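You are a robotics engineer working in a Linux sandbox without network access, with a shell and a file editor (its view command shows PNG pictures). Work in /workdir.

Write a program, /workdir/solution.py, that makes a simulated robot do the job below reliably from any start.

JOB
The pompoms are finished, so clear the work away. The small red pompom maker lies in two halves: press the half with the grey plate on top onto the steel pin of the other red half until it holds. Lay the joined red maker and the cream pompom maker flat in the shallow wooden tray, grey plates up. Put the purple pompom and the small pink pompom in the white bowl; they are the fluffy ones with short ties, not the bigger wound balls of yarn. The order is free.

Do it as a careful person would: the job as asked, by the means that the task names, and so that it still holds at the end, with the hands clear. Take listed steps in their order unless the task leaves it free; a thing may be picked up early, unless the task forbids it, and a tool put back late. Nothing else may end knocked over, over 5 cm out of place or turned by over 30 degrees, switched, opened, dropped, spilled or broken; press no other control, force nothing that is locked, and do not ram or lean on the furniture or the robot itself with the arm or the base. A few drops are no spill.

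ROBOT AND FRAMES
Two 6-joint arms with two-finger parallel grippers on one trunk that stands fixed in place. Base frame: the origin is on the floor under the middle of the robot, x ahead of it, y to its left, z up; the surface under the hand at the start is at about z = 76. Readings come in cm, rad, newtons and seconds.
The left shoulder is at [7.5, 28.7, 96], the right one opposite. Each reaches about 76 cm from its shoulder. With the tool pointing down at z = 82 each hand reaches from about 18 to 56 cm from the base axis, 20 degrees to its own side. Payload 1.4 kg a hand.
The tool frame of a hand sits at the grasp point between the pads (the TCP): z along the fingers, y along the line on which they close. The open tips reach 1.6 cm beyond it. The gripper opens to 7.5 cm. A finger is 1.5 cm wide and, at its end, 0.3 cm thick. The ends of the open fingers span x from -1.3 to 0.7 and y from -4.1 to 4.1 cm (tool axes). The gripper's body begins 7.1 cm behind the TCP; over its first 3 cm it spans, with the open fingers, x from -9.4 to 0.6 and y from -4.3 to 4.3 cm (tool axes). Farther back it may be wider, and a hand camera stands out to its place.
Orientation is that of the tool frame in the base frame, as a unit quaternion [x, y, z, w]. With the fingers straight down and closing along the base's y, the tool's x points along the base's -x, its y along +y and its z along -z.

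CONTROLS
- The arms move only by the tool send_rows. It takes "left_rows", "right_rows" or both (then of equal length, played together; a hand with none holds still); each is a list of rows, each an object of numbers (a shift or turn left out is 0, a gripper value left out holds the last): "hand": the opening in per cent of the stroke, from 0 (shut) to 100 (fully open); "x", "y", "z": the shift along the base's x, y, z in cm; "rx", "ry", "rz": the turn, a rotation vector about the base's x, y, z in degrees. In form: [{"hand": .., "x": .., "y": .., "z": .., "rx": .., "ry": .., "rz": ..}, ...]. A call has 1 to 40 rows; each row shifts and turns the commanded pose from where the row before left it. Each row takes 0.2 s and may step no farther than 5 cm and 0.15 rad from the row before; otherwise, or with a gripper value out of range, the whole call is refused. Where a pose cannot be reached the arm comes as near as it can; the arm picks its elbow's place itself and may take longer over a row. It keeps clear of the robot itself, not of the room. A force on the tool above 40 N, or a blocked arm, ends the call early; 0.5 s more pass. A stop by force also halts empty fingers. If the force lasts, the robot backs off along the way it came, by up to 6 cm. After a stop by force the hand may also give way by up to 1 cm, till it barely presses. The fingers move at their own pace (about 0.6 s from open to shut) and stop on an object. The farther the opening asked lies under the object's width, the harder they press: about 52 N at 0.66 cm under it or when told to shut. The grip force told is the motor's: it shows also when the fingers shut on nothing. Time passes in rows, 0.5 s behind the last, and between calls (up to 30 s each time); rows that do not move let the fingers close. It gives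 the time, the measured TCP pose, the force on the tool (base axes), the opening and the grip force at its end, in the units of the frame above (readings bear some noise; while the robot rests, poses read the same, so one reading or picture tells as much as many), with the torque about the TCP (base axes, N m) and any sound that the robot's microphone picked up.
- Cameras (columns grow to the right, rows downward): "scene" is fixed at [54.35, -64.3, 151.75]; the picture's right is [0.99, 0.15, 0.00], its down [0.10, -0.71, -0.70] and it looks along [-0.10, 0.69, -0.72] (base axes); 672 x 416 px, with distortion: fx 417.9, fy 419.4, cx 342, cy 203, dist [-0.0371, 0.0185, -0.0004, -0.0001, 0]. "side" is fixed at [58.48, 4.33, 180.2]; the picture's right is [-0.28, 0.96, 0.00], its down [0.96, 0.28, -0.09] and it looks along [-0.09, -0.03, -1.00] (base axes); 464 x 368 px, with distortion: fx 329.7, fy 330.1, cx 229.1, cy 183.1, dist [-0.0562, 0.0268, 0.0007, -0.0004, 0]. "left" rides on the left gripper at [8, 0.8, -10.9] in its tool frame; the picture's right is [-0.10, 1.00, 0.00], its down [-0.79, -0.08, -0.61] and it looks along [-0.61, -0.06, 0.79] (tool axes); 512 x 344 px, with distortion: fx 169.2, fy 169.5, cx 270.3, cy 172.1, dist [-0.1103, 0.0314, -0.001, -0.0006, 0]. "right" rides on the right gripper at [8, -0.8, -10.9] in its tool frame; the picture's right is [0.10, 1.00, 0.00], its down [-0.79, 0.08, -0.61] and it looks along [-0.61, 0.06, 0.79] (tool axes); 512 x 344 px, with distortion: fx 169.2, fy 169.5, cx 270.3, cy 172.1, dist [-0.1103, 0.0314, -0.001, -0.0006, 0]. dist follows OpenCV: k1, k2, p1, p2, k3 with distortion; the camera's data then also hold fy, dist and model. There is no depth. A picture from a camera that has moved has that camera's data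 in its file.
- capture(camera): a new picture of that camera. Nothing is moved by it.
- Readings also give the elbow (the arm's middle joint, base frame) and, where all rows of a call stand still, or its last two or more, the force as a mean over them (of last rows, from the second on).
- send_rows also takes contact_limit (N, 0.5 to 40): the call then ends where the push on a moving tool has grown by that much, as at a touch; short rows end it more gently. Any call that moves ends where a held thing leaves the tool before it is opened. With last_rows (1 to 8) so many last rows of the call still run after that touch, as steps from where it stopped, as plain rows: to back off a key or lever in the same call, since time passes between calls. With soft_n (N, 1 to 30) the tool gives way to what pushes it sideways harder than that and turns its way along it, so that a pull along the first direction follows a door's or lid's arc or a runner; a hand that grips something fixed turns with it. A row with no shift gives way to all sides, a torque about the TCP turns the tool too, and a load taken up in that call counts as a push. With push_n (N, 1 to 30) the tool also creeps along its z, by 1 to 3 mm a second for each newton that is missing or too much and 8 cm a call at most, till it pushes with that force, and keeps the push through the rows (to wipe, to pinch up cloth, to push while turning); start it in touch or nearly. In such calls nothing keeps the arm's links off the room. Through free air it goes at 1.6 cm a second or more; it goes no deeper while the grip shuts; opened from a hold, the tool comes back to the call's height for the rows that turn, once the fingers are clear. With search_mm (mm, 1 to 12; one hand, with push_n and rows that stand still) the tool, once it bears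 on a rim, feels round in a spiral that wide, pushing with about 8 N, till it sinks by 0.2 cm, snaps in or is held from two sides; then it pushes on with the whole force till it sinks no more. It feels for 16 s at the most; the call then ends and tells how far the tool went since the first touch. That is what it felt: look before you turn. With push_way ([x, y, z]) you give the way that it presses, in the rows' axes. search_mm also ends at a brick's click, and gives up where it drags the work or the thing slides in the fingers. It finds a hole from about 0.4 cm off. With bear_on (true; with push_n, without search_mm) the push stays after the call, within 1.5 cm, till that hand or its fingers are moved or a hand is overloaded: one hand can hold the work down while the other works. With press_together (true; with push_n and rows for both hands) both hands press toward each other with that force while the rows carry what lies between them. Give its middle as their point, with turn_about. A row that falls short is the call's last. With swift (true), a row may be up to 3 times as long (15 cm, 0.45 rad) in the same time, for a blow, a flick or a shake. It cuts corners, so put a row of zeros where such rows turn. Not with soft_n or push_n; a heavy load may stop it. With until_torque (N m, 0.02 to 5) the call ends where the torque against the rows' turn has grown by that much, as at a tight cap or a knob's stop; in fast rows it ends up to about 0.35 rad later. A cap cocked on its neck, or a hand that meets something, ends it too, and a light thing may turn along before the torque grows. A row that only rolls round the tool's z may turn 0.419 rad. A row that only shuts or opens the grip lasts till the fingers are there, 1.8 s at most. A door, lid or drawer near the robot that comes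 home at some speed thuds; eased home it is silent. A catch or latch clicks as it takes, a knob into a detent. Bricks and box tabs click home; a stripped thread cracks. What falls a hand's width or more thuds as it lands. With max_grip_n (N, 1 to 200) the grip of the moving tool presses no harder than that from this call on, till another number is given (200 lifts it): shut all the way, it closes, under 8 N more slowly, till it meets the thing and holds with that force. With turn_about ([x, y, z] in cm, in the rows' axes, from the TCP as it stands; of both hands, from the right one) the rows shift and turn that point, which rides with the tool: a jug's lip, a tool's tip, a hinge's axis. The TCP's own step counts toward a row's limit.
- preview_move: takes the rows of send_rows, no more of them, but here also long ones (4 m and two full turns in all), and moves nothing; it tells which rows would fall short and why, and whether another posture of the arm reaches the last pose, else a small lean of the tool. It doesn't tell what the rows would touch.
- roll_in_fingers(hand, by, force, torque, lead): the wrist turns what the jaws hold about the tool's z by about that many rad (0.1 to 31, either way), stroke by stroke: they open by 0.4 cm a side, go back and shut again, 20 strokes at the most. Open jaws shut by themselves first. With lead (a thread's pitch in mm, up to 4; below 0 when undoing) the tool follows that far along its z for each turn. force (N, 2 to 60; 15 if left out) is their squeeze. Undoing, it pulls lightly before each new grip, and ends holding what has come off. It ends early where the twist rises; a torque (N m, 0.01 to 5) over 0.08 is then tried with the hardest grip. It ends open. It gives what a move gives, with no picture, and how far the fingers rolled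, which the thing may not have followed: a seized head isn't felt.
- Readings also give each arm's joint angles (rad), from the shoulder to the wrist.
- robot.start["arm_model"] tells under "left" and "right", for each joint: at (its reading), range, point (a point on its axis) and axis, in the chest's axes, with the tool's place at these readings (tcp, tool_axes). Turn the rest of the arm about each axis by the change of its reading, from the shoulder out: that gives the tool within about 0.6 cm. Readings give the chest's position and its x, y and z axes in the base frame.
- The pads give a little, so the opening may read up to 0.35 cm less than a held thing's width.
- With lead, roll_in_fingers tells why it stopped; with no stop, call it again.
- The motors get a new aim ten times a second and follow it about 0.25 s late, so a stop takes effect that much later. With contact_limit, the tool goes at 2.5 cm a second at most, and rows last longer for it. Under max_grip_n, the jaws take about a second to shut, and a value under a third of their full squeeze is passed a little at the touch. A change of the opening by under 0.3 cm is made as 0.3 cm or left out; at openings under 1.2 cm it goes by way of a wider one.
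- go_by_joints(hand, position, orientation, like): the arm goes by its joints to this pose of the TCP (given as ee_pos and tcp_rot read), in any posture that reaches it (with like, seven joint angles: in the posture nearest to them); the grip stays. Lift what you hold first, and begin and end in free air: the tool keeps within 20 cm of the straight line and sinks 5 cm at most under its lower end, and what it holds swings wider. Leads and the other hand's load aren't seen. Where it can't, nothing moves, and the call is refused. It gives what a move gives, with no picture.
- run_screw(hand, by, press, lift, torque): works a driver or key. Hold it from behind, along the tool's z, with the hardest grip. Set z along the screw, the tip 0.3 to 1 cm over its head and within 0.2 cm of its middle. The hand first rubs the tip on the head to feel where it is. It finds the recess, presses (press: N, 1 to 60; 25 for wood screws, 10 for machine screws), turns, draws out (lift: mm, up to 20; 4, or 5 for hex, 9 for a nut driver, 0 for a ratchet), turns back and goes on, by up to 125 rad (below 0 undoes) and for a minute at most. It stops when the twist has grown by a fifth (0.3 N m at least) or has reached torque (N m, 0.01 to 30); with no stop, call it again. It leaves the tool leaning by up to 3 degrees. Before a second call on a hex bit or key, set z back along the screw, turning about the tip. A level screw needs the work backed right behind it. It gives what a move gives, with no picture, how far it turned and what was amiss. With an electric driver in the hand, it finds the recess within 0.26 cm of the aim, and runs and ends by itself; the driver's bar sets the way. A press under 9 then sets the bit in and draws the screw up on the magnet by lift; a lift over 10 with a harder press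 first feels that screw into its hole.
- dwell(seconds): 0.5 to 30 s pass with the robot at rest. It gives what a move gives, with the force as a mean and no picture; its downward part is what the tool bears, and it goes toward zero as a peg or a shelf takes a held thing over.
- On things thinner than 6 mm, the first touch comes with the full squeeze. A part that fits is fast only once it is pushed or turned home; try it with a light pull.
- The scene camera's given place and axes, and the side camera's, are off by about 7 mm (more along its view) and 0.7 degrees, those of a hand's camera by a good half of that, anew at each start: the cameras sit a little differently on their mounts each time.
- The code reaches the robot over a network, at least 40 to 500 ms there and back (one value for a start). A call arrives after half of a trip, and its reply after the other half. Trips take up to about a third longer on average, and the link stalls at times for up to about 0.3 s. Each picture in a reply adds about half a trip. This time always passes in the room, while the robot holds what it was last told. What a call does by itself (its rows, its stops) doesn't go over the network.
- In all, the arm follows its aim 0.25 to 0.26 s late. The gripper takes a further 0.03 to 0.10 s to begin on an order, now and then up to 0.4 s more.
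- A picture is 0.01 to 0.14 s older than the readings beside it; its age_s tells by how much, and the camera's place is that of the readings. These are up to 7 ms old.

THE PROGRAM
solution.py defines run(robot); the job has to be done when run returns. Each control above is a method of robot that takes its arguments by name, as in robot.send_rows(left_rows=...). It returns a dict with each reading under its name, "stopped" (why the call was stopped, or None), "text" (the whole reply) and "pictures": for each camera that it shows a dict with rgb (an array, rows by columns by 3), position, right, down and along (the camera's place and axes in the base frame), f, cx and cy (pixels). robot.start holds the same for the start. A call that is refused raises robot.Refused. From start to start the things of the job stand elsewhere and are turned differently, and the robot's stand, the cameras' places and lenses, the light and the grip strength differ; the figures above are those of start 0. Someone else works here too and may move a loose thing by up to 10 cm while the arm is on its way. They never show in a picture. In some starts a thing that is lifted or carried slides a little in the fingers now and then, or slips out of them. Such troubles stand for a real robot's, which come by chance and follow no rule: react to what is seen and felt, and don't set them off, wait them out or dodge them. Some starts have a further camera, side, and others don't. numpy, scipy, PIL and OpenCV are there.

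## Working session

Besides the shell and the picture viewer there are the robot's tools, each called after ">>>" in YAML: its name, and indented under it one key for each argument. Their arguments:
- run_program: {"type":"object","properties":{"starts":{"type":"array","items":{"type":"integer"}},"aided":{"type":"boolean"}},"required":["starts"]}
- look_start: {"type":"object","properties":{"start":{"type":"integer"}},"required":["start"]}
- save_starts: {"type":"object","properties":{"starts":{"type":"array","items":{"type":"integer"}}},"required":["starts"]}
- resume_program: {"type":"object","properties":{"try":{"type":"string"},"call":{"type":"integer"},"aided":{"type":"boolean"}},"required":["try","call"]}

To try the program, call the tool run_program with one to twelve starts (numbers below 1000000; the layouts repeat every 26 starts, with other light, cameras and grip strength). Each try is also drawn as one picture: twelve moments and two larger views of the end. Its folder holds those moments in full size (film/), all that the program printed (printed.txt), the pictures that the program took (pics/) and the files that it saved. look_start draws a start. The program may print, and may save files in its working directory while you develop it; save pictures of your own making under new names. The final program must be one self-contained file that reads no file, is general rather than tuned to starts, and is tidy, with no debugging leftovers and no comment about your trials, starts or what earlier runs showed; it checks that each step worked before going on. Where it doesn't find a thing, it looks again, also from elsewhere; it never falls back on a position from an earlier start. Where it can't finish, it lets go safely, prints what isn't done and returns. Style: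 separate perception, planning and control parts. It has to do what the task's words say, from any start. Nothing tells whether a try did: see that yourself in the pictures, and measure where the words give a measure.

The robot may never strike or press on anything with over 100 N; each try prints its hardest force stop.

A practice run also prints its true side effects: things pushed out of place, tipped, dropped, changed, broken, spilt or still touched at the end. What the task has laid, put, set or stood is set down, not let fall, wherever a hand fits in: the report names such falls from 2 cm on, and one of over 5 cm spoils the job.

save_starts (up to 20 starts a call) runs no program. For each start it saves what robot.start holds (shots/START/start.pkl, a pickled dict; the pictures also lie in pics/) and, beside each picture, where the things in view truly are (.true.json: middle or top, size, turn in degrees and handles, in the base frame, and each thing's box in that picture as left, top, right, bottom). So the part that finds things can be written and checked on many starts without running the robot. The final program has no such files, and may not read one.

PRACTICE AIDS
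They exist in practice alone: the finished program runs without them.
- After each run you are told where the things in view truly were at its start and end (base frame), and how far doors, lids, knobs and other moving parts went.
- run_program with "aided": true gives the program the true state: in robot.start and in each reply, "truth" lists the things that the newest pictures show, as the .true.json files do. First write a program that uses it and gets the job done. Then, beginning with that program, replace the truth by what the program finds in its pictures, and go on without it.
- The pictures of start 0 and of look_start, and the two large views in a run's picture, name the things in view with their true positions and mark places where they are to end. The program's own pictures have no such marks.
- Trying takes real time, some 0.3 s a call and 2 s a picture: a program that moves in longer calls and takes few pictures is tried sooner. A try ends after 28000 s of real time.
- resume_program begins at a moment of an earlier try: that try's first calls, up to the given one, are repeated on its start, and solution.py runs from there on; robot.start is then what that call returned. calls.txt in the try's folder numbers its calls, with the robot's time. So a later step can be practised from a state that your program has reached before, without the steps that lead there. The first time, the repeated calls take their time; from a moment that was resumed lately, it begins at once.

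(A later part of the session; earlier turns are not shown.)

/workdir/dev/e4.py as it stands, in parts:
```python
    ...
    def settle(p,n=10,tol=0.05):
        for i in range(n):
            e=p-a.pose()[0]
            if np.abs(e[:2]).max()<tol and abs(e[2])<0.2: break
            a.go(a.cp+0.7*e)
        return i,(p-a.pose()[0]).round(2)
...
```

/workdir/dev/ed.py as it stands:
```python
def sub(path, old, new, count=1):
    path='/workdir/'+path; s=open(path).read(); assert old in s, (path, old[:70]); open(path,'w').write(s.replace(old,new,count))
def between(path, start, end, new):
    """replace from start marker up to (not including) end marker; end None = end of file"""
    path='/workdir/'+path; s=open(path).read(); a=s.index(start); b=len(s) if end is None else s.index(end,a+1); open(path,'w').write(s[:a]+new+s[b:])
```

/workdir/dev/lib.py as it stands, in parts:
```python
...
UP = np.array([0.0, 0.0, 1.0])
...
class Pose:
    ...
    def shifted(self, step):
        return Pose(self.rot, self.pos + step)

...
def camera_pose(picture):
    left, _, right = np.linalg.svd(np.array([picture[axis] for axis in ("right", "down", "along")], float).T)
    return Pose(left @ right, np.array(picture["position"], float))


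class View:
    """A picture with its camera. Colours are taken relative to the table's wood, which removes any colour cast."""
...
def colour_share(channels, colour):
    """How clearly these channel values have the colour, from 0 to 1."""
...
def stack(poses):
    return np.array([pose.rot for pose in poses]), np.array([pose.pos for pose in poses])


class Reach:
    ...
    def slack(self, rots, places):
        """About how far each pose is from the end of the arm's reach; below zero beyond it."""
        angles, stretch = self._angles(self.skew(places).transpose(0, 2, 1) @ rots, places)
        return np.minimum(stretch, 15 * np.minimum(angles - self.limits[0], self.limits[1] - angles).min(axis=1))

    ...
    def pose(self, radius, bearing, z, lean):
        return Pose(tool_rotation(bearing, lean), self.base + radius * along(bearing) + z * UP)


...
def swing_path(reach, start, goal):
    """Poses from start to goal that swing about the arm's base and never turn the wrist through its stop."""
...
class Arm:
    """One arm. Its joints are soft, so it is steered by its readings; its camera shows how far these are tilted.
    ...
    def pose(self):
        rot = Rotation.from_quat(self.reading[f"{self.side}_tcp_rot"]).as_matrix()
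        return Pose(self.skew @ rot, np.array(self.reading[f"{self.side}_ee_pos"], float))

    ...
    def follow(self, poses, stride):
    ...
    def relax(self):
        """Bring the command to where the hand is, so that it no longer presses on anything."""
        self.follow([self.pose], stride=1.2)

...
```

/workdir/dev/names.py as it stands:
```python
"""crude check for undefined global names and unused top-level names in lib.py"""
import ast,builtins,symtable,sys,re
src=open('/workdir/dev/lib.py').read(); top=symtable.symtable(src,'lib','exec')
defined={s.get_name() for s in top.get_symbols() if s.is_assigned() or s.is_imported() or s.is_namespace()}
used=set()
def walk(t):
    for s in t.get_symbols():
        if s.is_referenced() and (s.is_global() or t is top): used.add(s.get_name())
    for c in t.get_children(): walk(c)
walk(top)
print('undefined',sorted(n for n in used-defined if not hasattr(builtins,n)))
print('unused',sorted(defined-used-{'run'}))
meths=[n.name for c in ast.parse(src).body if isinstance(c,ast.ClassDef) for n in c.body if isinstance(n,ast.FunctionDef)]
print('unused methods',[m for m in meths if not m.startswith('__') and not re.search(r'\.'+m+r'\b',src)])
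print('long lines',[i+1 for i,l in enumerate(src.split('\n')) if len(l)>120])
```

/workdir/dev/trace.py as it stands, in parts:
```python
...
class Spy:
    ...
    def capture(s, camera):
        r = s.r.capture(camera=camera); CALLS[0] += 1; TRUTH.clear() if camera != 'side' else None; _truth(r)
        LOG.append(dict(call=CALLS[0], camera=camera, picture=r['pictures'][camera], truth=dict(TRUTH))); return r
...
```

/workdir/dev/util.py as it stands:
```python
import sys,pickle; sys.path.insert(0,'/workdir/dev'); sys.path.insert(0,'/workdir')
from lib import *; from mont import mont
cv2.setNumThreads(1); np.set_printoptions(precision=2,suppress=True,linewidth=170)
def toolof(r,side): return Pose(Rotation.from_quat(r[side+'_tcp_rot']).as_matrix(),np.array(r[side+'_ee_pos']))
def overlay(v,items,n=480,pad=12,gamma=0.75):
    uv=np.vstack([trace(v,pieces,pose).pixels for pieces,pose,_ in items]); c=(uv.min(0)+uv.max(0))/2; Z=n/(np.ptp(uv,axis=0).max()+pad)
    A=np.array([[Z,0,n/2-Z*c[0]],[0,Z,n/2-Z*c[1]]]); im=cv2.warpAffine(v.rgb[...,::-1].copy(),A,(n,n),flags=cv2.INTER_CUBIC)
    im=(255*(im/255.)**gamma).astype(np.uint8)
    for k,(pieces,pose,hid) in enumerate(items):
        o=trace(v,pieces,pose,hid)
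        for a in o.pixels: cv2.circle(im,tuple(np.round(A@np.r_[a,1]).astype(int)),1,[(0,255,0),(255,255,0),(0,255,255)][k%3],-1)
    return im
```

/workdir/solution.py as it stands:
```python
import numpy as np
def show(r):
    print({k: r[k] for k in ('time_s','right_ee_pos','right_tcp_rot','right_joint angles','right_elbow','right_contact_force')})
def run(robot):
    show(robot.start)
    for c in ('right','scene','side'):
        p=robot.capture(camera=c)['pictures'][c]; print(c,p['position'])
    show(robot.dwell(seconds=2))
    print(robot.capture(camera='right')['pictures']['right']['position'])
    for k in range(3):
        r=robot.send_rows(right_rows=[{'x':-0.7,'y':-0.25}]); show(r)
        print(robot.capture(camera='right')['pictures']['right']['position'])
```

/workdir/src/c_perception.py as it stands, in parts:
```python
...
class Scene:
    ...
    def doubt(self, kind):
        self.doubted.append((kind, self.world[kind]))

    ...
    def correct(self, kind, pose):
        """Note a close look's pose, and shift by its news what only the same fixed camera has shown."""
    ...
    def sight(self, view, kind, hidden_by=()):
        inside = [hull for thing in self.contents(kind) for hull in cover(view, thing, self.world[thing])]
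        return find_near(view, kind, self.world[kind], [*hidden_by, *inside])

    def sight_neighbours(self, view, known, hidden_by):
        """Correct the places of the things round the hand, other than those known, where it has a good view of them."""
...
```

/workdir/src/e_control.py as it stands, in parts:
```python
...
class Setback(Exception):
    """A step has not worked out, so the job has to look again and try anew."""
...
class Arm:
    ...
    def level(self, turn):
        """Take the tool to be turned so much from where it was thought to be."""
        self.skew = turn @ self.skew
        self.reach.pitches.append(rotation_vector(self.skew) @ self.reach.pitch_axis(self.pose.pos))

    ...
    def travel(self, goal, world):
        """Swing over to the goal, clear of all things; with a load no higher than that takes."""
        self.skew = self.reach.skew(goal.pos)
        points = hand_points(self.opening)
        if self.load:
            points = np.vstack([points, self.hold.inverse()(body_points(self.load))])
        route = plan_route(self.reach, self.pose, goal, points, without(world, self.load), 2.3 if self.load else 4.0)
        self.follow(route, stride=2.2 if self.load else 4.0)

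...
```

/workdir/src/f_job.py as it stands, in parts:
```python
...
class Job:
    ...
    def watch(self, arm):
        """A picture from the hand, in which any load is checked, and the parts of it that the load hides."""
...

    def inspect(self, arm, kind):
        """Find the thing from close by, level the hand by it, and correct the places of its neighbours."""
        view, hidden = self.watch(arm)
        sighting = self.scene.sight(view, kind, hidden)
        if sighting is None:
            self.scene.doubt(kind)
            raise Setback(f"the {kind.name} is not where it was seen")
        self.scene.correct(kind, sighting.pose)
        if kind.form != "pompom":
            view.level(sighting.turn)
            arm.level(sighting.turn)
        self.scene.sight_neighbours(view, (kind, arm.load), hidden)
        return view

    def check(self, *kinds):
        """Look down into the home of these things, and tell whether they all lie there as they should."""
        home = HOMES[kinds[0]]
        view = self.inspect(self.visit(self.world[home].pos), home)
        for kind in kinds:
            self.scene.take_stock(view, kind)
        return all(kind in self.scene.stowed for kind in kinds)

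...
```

View /workdir/v/s.png

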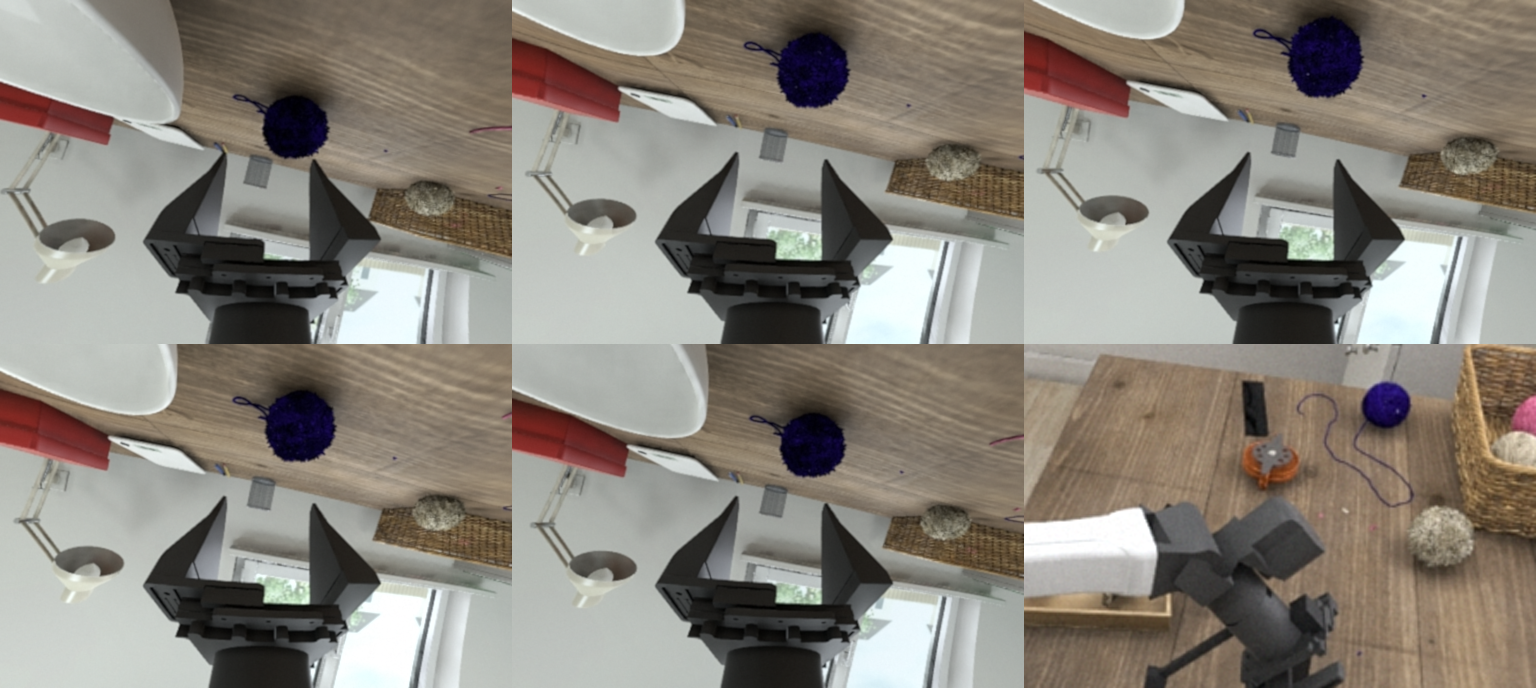

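```bash
cd /workdir && cat dev/lib.py > solution.py && cat >> solution.py <<'EOF'


def run(robot):
    np.set_printoptions(precision=2, suppress=True)
    r = robot.start
    for k in range(9):
        p = robot.capture(camera='right')['pictures']['right']
        v = View(p, camera_pose(p))
        patches = (colour_share(cv2.blur(v.channels, (5, 5)), 'purple') > 0.4).astype(np.uint8)
        n, lab, st, cen = cv2.connectedComponentsWithStats(patches)
        b = 1 + st[1:, 4].argmax()
        print(r['time_s'], r['right_ee_pos'], r['right_joint angles'], r['right_contact_force'], np.array(p['position']), p['age_s'], cen[b], st[b, 4])
        if k % 2 == 0: continue
        r = robot.dwell(seconds=0.5)
EOF
```

```text
(no output)
```

>>> resume_program:
  try: "013_start13"
  call: 248

```text
start 13: the program ran to its end; ended at 392 s after 13 calls; force stops 0; side effects: none; picture: runs/015_start13/film.png
truly, at the start (base frame, cm): pompom maker middle [37.6, -3.6, 76.8], turned 134.0 degrees; wooden tray top [37.8, 13.5, 76.3], turned 11.0 degrees; pompom middle [70.9, -5.2, 78.6]; bowl top [59.0, -19.0, 76.8], turned 100.0 degrees; pompom middle [58.3, 15.0, 78.0]; wooden tray middle [37.8, 13.5, 77.5], turned 11.0 degrees; red second lower arch middle [37.4, -4.3, 77.1], turned to 0.0 degrees (shut 0.0, open 180.0); red first lower arch middle [37.8, -2.9, 77.1], turned to 0.0 degrees (shut 0.0, open 180.0); pompom maker half middle [46.0, -17.0, 76.8], turned -90.0 degrees; red first upper arch middle [45.3, -17.4, 76.5], turned to 0.0 degrees (shut 0.0, open 180.0); red second upper arch middle [46.7, -16.7, 76.5], turned to 0.0 degrees (shut 0.0, open 180.0); cereal bowl middle [59.0, -19.0, 79.4], turned 100.0 degrees; cream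 first upper arch middle [60.9, 0.7, 78.1], turned to 0.0 degrees (shut 0.0, open 180.0); pompom maker half middle [62.0, 1.0, 78.5], turned -90.0 degrees; cream first lower arch middle [60.9, 0.7, 77.2], turned to 0.0 degrees (shut 0.0, open 180.0); cream second upper arch middle [63.1, 1.3, 78.1], turned to 0.0 degrees (shut 0.0, open 180.0)
truly, at the end (base frame, cm): wooden tray top [37.8, 13.5, 76.3], turned 11.0 degrees; pompom maker middle [44.7, 14.3, 77.2], turned -109.0 degrees; pompom middle [70.9, -5.2, 78.6]; bowl top [59.0, -19.0, 76.8], turned 100.0 degrees; pompom middle [58.3, 15.0, 78.0]; pompom hanging loop middle [72.5, -10.1, 76.5]; short pompom tie middle [75.5, -5.6, 76.3]; long pompom tie middle [75.9, -5.6, 76.5]; cereal bowl middle [59.0, -19.0, 79.4], turned 100.0 degrees; pompom tie middle [63.0, 12.3, 76.4]; cream second upper arch middle [45.8, 14.2, 78.5], turned to 0.0 degrees (shut 0.0, open 180.0); cream second lower arch middle [45.8, 14.2, 77.6], turned to 0.0 degrees (shut 0.0, open 180.0); pompom maker half middle [44.7, 14.3, 78.9], turned -109.0 degrees; cream first upper arch middle [43.6, 14.3, 78.5], turned to 0.0 degrees (shut 0.0, open 180.0); cream first lower arch middle [43.6, 14.3, 77.6], turned to 0.0 degrees (shut 0.0, open 180.0); wooden tray middle [37.8, 13.5, 77.5], turned 11.0 degrees
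truly, parts that move: red second lower arch turns from 0 (shut) to 180 (open) degrees: 0 at the start, 0 to 0 on the way, 0 at the end; red first lower arch turns from 0 (shut) to 180 (open) degrees: 0 at the start, 0 to 0 on the way, 0 at the end; red first upper arch turns from 0 (shut) to 180 (open) degrees: 0 at the start, 0 to 0 on the way, 0 at the end; red second upper arch turns from 0 (shut) to 180 (open) degrees: 0 at the start, 0 to 0 on the way, 0 at the end; cream first upper arch turns from 0 (shut) to 180 (open) degrees: 0 at the start, 0 to 0 on the way, 0 at the end; cream first lower arch turns from 0 (shut) to 180 (open) degrees: 0 at the start, 0 to 0 on the way, 0 at the end; cream second upper arch turns from 0 (shut) to 180 (open) degrees: 0 at the start, 0 to 0 on the way, 0 at the end; cream second lower arch turns from 0 (shut) to 180 (open) degrees: 0 at the start, 0 to 0 on the way, 0 at the end
385.0 [69.9, -4.77, 90.66] [0.447, 1.204, 0.0, 0.525, 0.449, 1.934, 0.258] [-14.0, -7.1, -0.8] [56.35 -5.61 89.62] 0.046 [295.19 128.8 ] 2564
385.0 [69.9, -4.77, 90.66] [0.447, 1.204, 0.0, 0.525, 0.449, 1.934, 0.258] [-14.0, -7.1, -0.8] [56.01 -5.77 89.09] 0.038 [294.5 138.4] 2413
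386.7 [69.64, -4.99, 89.98] [0.447, 1.21, 0.0, 0.527, 0.464, 1.936, 0.258] [-12.9, -6.5, -0.9] [56.12 -5.71 89.41] 0.018 [300.35  70.43] 3865
386.7 [69.64, -4.99, 89.98] [0.447, 1.21, 0.0, 0.527, 0.464, 1.936, 0.258] [-12.9, -6.5, -0.9] [56.12 -5.71 89.41] 0.036 [300.33  70.46] 3854
388.4 [69.71, -4.97, 90.16] [0.447, 1.21, 0.0, 0.524, 0.464, 1.936, 0.258] [-11.5, -5.8, -0.9] [56.13 -5.71 89.41] 0.039 [300.25  70.4 ] 3864
388.4 [69.71, -4.97, 90.16] [0.447, 1.21, 0.0, 0.524, 0.464, 1.936, 0.258] [-11.5, -5.8, -0.9] [56.13 -5.71 89.41] 0.047 [300.21  70.38] 3865
390.1 [69.72, -4.97, 90.16] [0.447, 1.211, 0.0, 0.522, 0.464, 1.936, 0.258] [-11.0, -4.9, -0.2] [56.13 -5.71 89.41] 0.027 [300.15  70.41] 3863
390.1 [69.72, -4.97, 90.16] [0.447, 1.211, 0.0, 0.522, 0.464, 1.936, 0.258] [-11.0, -4.9, -0.2] [56.13 -5.71 89.41] 0.045 [300.16  70.4 ] 3862
391.7 [69.72, -4.96, 90.17] [0.447, 1.211, 0.0, 0.522, 0.464, 1.936, 0.258] [-10.8, -5.3, -0.1] [56.14 -5.7  89.41] 0.038 [300.    70.45] 3860
```

```bash
cd /workdir && cat dev/lib.py > solution.py && cat >> solution.py <<'EOF'


def run(robot):
    np.set_printoptions(precision=2, suppress=True)
    arm = Arm(robot, 'right')
    def spot():
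        p = robot.capture(camera='right')['pictures']['right']
        v = View(p, camera_pose(p))
        patches = (colour_share(cv2.blur(v.channels, (5, 5)), 'purple') > 0.4).astype(np.uint8)
        n, lab, st, cen = cv2.connectedComponentsWithStats(patches)
        b = 1 + st[1:, 4].argmax()
        return f"{cen[b].round(1)} z{p['position'][2]:.2f}"
    arm.relax()
    for radius, lean, stride in [(64.5, 54, 4.0), (64.5, 54, 2.0), (61, 54, 4.0), (56, 45, 4.0), (45, 30, 4.0)]:
        arm.follow(swing_path(arm.reach, arm.pose, arm.reach.pose(35, -0.5, 96, 0.3)), 4.0)
        goal = arm.reach.pose(radius, 0.36, 90, np.radians(lean))
        path = swing_path(arm.reach, arm.pose, goal.shifted(4 * UP)) + [goal.shifted(k * UP) for k in (3, 2, 1, 0)]
        arm.follow(path[::1 if stride < 3 else 2] + [goal], stride)
        out = [spot()]
        for k in range(3):
            r = robot.dwell(seconds=0.5); out.append(spot())
        print(radius, stride, 'slack', arm.reach.slack(*stack([goal])), arm.pose.pos, r['right_ee_pos'], out)
EOF
```

```text
(no output)
```

>>> resume_program:
  try: "013_start13"
  call: 248

```text
start 13: the program ran to its end; ended at 468 s after 48 calls; force stops 0; side effects: none; picture: runs/016_start13/film.png
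truly, at the start (base frame, cm): pompom maker middle [37.6, -3.6, 76.8], turned 134.0 degrees; wooden tray top [37.8, 13.5, 76.3], turned 11.0 degrees; pompom middle [70.9, -5.2, 78.6]; bowl top [59.0, -19.0, 76.8], turned 100.0 degrees; pompom middle [58.3, 15.0, 78.0]; wooden tray middle [37.8, 13.5, 77.5], turned 11.0 degrees; red second lower arch middle [37.4, -4.3, 77.1], turned to 0.0 degrees (shut 0.0, open 180.0); red first lower arch middle [37.8, -2.9, 77.1], turned to 0.0 degrees (shut 0.0, open 180.0); pompom maker half middle [46.0, -17.0, 76.8], turned -90.0 degrees; red first upper arch middle [45.3, -17.4, 76.5], turned to 0.0 degrees (shut 0.0, open 180.0); red second upper arch middle [46.7, -16.7, 76.5], turned to 0.0 degrees (shut 0.0, open 180.0); cereal bowl middle [59.0, -19.0, 79.4], turned 100.0 degrees; cream first upper arch middle [60.9, 0.7, 78.1], turned to 0.0 degrees (shut 0.0, open 180.0); pompom maker half middle [62.0, 1.0, 78.5], turned -90.0 degrees; cream first lower arch middle [60.9, 0.7, 77.2], turned to 0.0 degrees (shut 0.0, open 180.0); cream second upper arch middle [63.1, 1.3, 78.1], turned to 0.0 degrees (shut 0.0, open 180.0)
truly, at the end (base frame, cm): pompom maker middle [31.9, 11.1, 77.2], turned -22.0 degrees; wooden tray top [37.8, 13.5, 76.3], turned 11.0 degrees; pompom maker middle [44.7, 14.3, 77.2], turned -109.0 degrees; pompom middle [70.9, -5.2, 78.6]; bowl top [59.0, -19.0, 76.8], turned 100.0 degrees; pompom middle [58.3, 15.0, 78.0]; cereal bowl middle [59.0, -19.0, 79.4], turned 100.0 degrees; pompom hanging loop middle [72.5, -10.1, 76.5]; pompom maker half middle [44.7, 14.3, 78.9], turned -109.0 degrees; cream second upper arch middle [45.8, 14.2, 78.5], turned to 0.0 degrees (shut 0.0, open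 180.0); short pompom tie middle [75.5, -5.6, 76.3]; cream second lower arch middle [45.8, 14.2, 77.6], turned to 0.0 degrees (shut 0.0, open 180.0); cream first upper arch middle [43.6, 14.3, 78.5], turned to 0.0 degrees (shut 0.0, open 180.0); long pompom tie middle [75.9, -5.6, 76.5]; cream first lower arch middle [43.6, 14.3, 77.6], turned to 0.0 degrees (shut 0.0, open 180.0); red second upper arch middle [31.8, 10.4, 78.6], turned to 0.0 degrees (shut 0.0, open 180.0)
truly, parts that move: red second lower arch turns from 0 (shut) to 180 (open) degrees: 0 at the start, 0 to 0 on the way, 0 at the end; red first lower arch turns from 0 (shut) to 180 (open) degrees: 0 at the start, 0 to 0 on the way, 0 at the end; red first upper arch turns from 0 (shut) to 180 (open) degrees: 0 at the start, 0 to 0 on the way, 0 at the end; red second upper arch turns from 0 (shut) to 180 (open) degrees: 0 at the start, 0 to 0 on the way, 0 at the end; cream first upper arch turns from 0 (shut) to 180 (open) degrees: 0 at the start, 0 to 0 on the way, 0 at the end; cream first lower arch turns from 0 (shut) to 180 (open) degrees: 0 at the start, 0 to 0 on the way, 0 at the end; cream second upper arch turns from 0 (shut) to 180 (open) degrees: 0 at the start, 0 to 0 on the way, 0 at the end; cream second lower arch turns from 0 (shut) to 180 (open) degrees: 0 at the start, 0 to 0 on the way, 0 at the end
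64.5 4.0 slack [4.51] [66.2  -7.63 89.54] [66.18, -7.64, 89.49] ['[292.3  97.8] z89.75', '[292.  98.] z89.74', '[292.   98.4] z89.73', '[292.   98.5] z89.71']
64.5 2.0 slack [4.51] [66.12 -7.67 89.55] [66.1, -7.68, 89.51] ['[292.5  99. ] z89.82', '[292.5  99.4] z89.81', '[292.5  99.2] z89.80', '[292.4  99.3] z89.78']
61 4.0 slack [7.89] [62.92 -8.81 89.62] [62.89, -8.82, 89.54] ['[286.5 110.3] z89.90', '[286.5 110.8] z89.89', '[286.3 111.3] z89.87', '[286.3 111.5] z89.86']
56 4.0 slack [9.1] [ 58.2  -10.58  89.42] [58.18, -10.59, 89.38] ['[277.6 137.7] z91.78', '[277.5 138.3] z91.77', '[277.6 138. ] z91.76', '[277.7 138.4] z91.75']
45 4.0 slack [12.89] [ 47.98 -14.42  89.36] [47.94, -14.47, 89.28] ['[265.9 184.7] z95.06', '[265.8 185. ] z95.05', '[265.8 185.1] z95.03', '[265.7 185.4] z95.04']
```

```bash
cd /workdir/dev && python3 - <<'EOF'
from ed import *
sub('src/e_control.py','''        """Swing over to the goal, clear of all things; with a load no higher than that takes."""''','''        """Swing over to the goal, clear of all things but no higher than that takes, and let the arm settle."""''')
sub('src/e_control.py','''        self.follow(route, stride=2.2 if self.load else 4.0)''','''        self.follow(route + 5 * route[-1:], stride=2.2)''')
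between('src/f_job.py','    def inspect(self, arm, kind):','    def check(self','''    def sight(self, arm, kind):
        """Find the thing from close by, level the hand by it, and correct the places of its neighbours."""
        view, hidden = self.watch(arm)
        sighting = self.scene.sight(view, kind, hidden)
        if sighting is None:
            return None
        self.scene.correct(kind, sighting.pose)
        if kind.form != "pompom":
            view.level(sighting.turn)
            arm.level(sighting.turn)
        self.scene.sight_neighbours(view, (kind, arm.load), hidden)
        return view

    def inspect(self, arm, kind):
        """The view in which the hand has found the thing; if need be, from a step back."""
        view, spot = self.sight(arm, kind), arm.pose
        if view is None:
            arm.travel(spot.shifted(3.0 * UP - 7.0 * arm.forward), self.world)
            view = self.sight(arm, kind)
            if view is None:
                self.scene.doubt(kind)
                raise Setback(f"the {kind.name} is not where it was seen")
            arm.travel(spot, self.world)
        return view

''')
EOF
./build.sh dev/trace.py; python3 names.py; python3 t22.py | tail -28
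```

```text
undefined []
unused []
unused methods []
long lines []Traceback (most recent call last):
  File "/workdir/dev/t22.py", line 3, in <module>
    from t5 import world_of
  File "/workdir/dev/t5.py", line 4, in <module>
    st=pickle.load(open('shots/3/start.pkl','rb')); rng=np.random.default_rng(0)
                   ~~~~^^^^^^^^^^^^^^^^^^^^^^^^^^
FileNotFoundError: [Errno 2] No such file or directory: 'shots/3/start.pkl'
```

```bash
cd /workdir && python3 dev/t22.py | tail -28 | cut -c1-200
```

```text
 0 pin~ l 2.2 l28/28 s3.8/4.8 | half r 0.0 l0/0 s4.1/8.0 | red~ 0.7 | red l0.0 | cream r 6.4 l46/46 s2.3/5.9 | purple r12.1 l56/46 s2.5/3.7 z0.8 | pink~ l 1.8 l20/0 s3.6/6.0 | pink r 9.6 l0/35 s9.6/3.
 1 half r 0.0 l0/0 s5.9/10.6 | red~ 0.5 | red l0.0 | cream r 6.0 l46/46 s3.9/3.6 | purple r 9.5 l50/41 s2.0/3.8 z1.4 | pink r11.0 l46/35 s2.3/4.0 z3.2 8s
 2 half r 0.0 l0/0 s5.4/13.2 | red 0.0 | cream r 1.4 l20/20 s3.4/13.8 | purple r 6.5 l35/20 s5.8/4.1 z1.4 | pink r 9.9 l41/20 s4.5/8.2 z2.7 8s
 3 half r 0.0 l0/0 s5.7/9.0 | red~ 0.7 | red l0.0 | cream r 3.0 l35/35 s3.9/4.8 | purple r 9.6 l41/46 s3.4/3.5 z2.0 | pink r10.3 l41/35 s4.5/3.5 z3.3 8s
 4 half r 1.2 l10/10 s13.4/4.0 | red~ 0.6 | red l0.0 | cream l 3.3 l28/28 s3.5/6.7 | purple r 7.1 l50/28 s2.9/4.2 z0.8 | pink~ l 1.2 l0/0 s3.7/10.3 | pink r 5.5 l0/20 s9.1/5.1 z2.7 19s
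 5 half r 0.0 l0/0 s3.6/10.3 | red~ 0.1 | red l0.0 | cream l 3.9 l35/35 s4.1/5.4 | purple r 8.5 l46/35 s3.3/5.6 z2.0 | pink r 8.3 l46/20 s3.0/3.5 z2.7 12s
 6 half r 0.0 l0/0 s4.1/9.4 | red~ 0.2 | red l0.0 | cream r 7.3 l46/46 s2.3/2.4 | purple r10.9 l56/35 s2.5/3.9 z0.8 | pink~ l 1.5 l20/0 s3.6/10.9 | pink r 7.4 l15/28 s3.6/4.0 z3.2 16s
 7 half r 1.0 l10/10 s11.2/6.3 | red~ 1.1 | red l0.0 | cream r 3.9 l41/41 s3.7/3.2 | purple r 7.5 l41/28 s3.4/5.3 z1.4 | pink r 6.9 l41/20 s4.5/5.8 z2.7 11s
 8 half r 0.0 l0/0 s5.9/5.7 | red~ 0.5 | red l0.0 | cream r 5.7 l46/46 s3.9/3.1 | purple r 9.5 l50/41 s2.0/3.7 z1.4 | pink~ l 2.3 l28/0 s5.3/6.0 | pink r 9.0 l0/35 s9.1/5.5 z3.3 12s
 9 pin~ l 2.6 l28/28 s4.3/14.2 | half r 0.0 l0/0 s5.9/8.2 | red~ 0.1 | red l0.0 | cream l 7.8 l46/46 s2.2/8.5 | purple r13.4 l50/56 s2.0/2.5 z2.0 | pink r15.6 l46/53 s2.4/3.7 z5.1 12s
10 half r 4.0 l20/20 s12.1/6.2 | red 0.4 | cream l 3.9 l35/35 s4.1/8.2 | purple r 9.9 l46/46 s3.3/3.7 z2.0 | pink r10.8 l46/35 s3.0/3.7 z3.3 11s
11 half r 0.0 l0/0 s4.1/10.9 | red~ 0.5 | red l0.0 | cream l 6.8 l46/46 s4.3/7.8 | purple r11.0 l56/41 s2.5/4.1 z0.8 | pink r13.2 l53/35 s2.1/5.8 z2.7 9s
12 half r 0.0 l0/0 s5.9/10.8 | red~ 0.5 | red l0.0 | cream r 5.5 l46/46 s4.0/3.7 | purple r10.4 l50/46 s2.0/4.1 z1.4 | pink r11.2 l46/35 s2.4/4.0 z3.3 10s
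13 half r 4.9 l15/15 s8.7/8.2 | red 0.2 | cream r 7.9 l46/46 s3.5/6.2 | purple r10.8 l56/28 s2.5/4.5 z0.8 | pink~ l 1.8 l20/0 s3.6/6.0 | pink r 5.5 l0/20 s9.2/5.5 z2.7 12s
14 half r 0.0 l0/0 s3.6/7.1 | red~ 0.3 | red l0.0 | cream l 3.9 l35/35 s4.1/6.6 | purple r 7.8 l46/28 s3.3/5.2 z1.4 | pink r 7.5 l46/20 s3.0/5.9 z2.7 11s
15 half r 0.0 l0/0 s3.6/7.7 | red~ 0.5 | red l0.0 | cream l 3.9 l35/35 s4.1/3.9 | purple r 7.8 l46/28 s3.3/5.9 z1.4 | pink r 7.5 l46/20 s3.0/6.7 z2.7 12s
16 half r 0.0 l0/0 s3.6/11.3 | red~ 0.3 | red l0.0 | cream l 3.9 l35/35 s4.1/4.8 | purple r 7.2 l46/20 s3.3/5.0 z1.4 | pink r 7.6 l46/20 s3.0/9.1 z2.7 11s
17 half r 0.0 l0/0 s13.1/9.2 | red~ 0.2 | red l0.0 | cream l 0.7 l15/15 s3.7/9.9 | purple r 7.7 l41/28 s4.0/3.7 z1.4 | pink r 7.8 l46/20 s2.8/4.4 z2.7 13s
18 half r 0.0 l0/0 s4.1/8.1 | red~ 0.2 | red l0.0 | cream r 6.5 l46/46 s2.3/7.9 | purple r14.1 l56/53 s2.5/2.8 z1.4 | pink r16.6 l53/50 s2.1/4.8 z4.5 9s
19 half r 0.0 l0/0 s3.6/6.7 | red~ 0.3 | red l0.0 | cream l 3.9 l35/35 s4.1/4.4 | purple r 9.1 l46/41 s3.3/3.9 z2.0 | pink r10.2 l46/35 s3.0/4.4 z3.2 10s
20 half r 1.3 l10/10 s11.2/4.0 | red~ 0.8 | red l0.0 | cream r 3.0 l35/35 s3.9/5.8 | purple r 6.9 l41/20 s3.4/4.9 z1.4 | pink r 6.9 l41/20 s4.5/8.4 z2.7 11s
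21 half r 0.1 l0/0 s3.6/4.2 | red~ 0.9 | red l0.0 | cream l 3.9 l35/35 s4.1/6.0 | purple r 7.9 l46/28 s3.3/4.4 z1.4 | pink r 7.5 l46/20 s3.0/5.1 z2.7 13s
22 half r 0.0 l0/0 s5.5/8.6 | red 0.0 | cream r 1.8 l28/28 s4.1/5.0 | purple r 6.4 l35/20 s5.8/5.4 z1.4 | pink r 6.4 l35/20 s4.6/8.8 z2.7 11s
23 half r 0.0 l0/0 s5.7/6.9 | red 1.0 | cream r 3.4 l41/41 s3.7/3.6 | purple r10.6 l41/46 s3.4/2.5 z2.0 | pink r11.6 l41/41 s4.5/4.9 z3.9 8s
24 half r 0.0 l0/0 s3.6/9.1 | red 0.3 | cream l 3.9 l35/35 s4.1/5.4 | purple r10.0 l46/46 s3.3/3.6 z2.0 | pink r10.9 l46/35 s3.0/3.6 z3.3 9s
25 half~ r 7.7 l41/41 s10.5/11.6 | half l 0.0 l0/0 s6.3/11.9 | red 0.0 | cream l 3.3 l28/28 s3.5/6.6 | purple r 6.8 l50/20 s2.9/5.0 z0.8 | pink l 9.3 l10/53 s5.4/3.4 z3.2 12s
```

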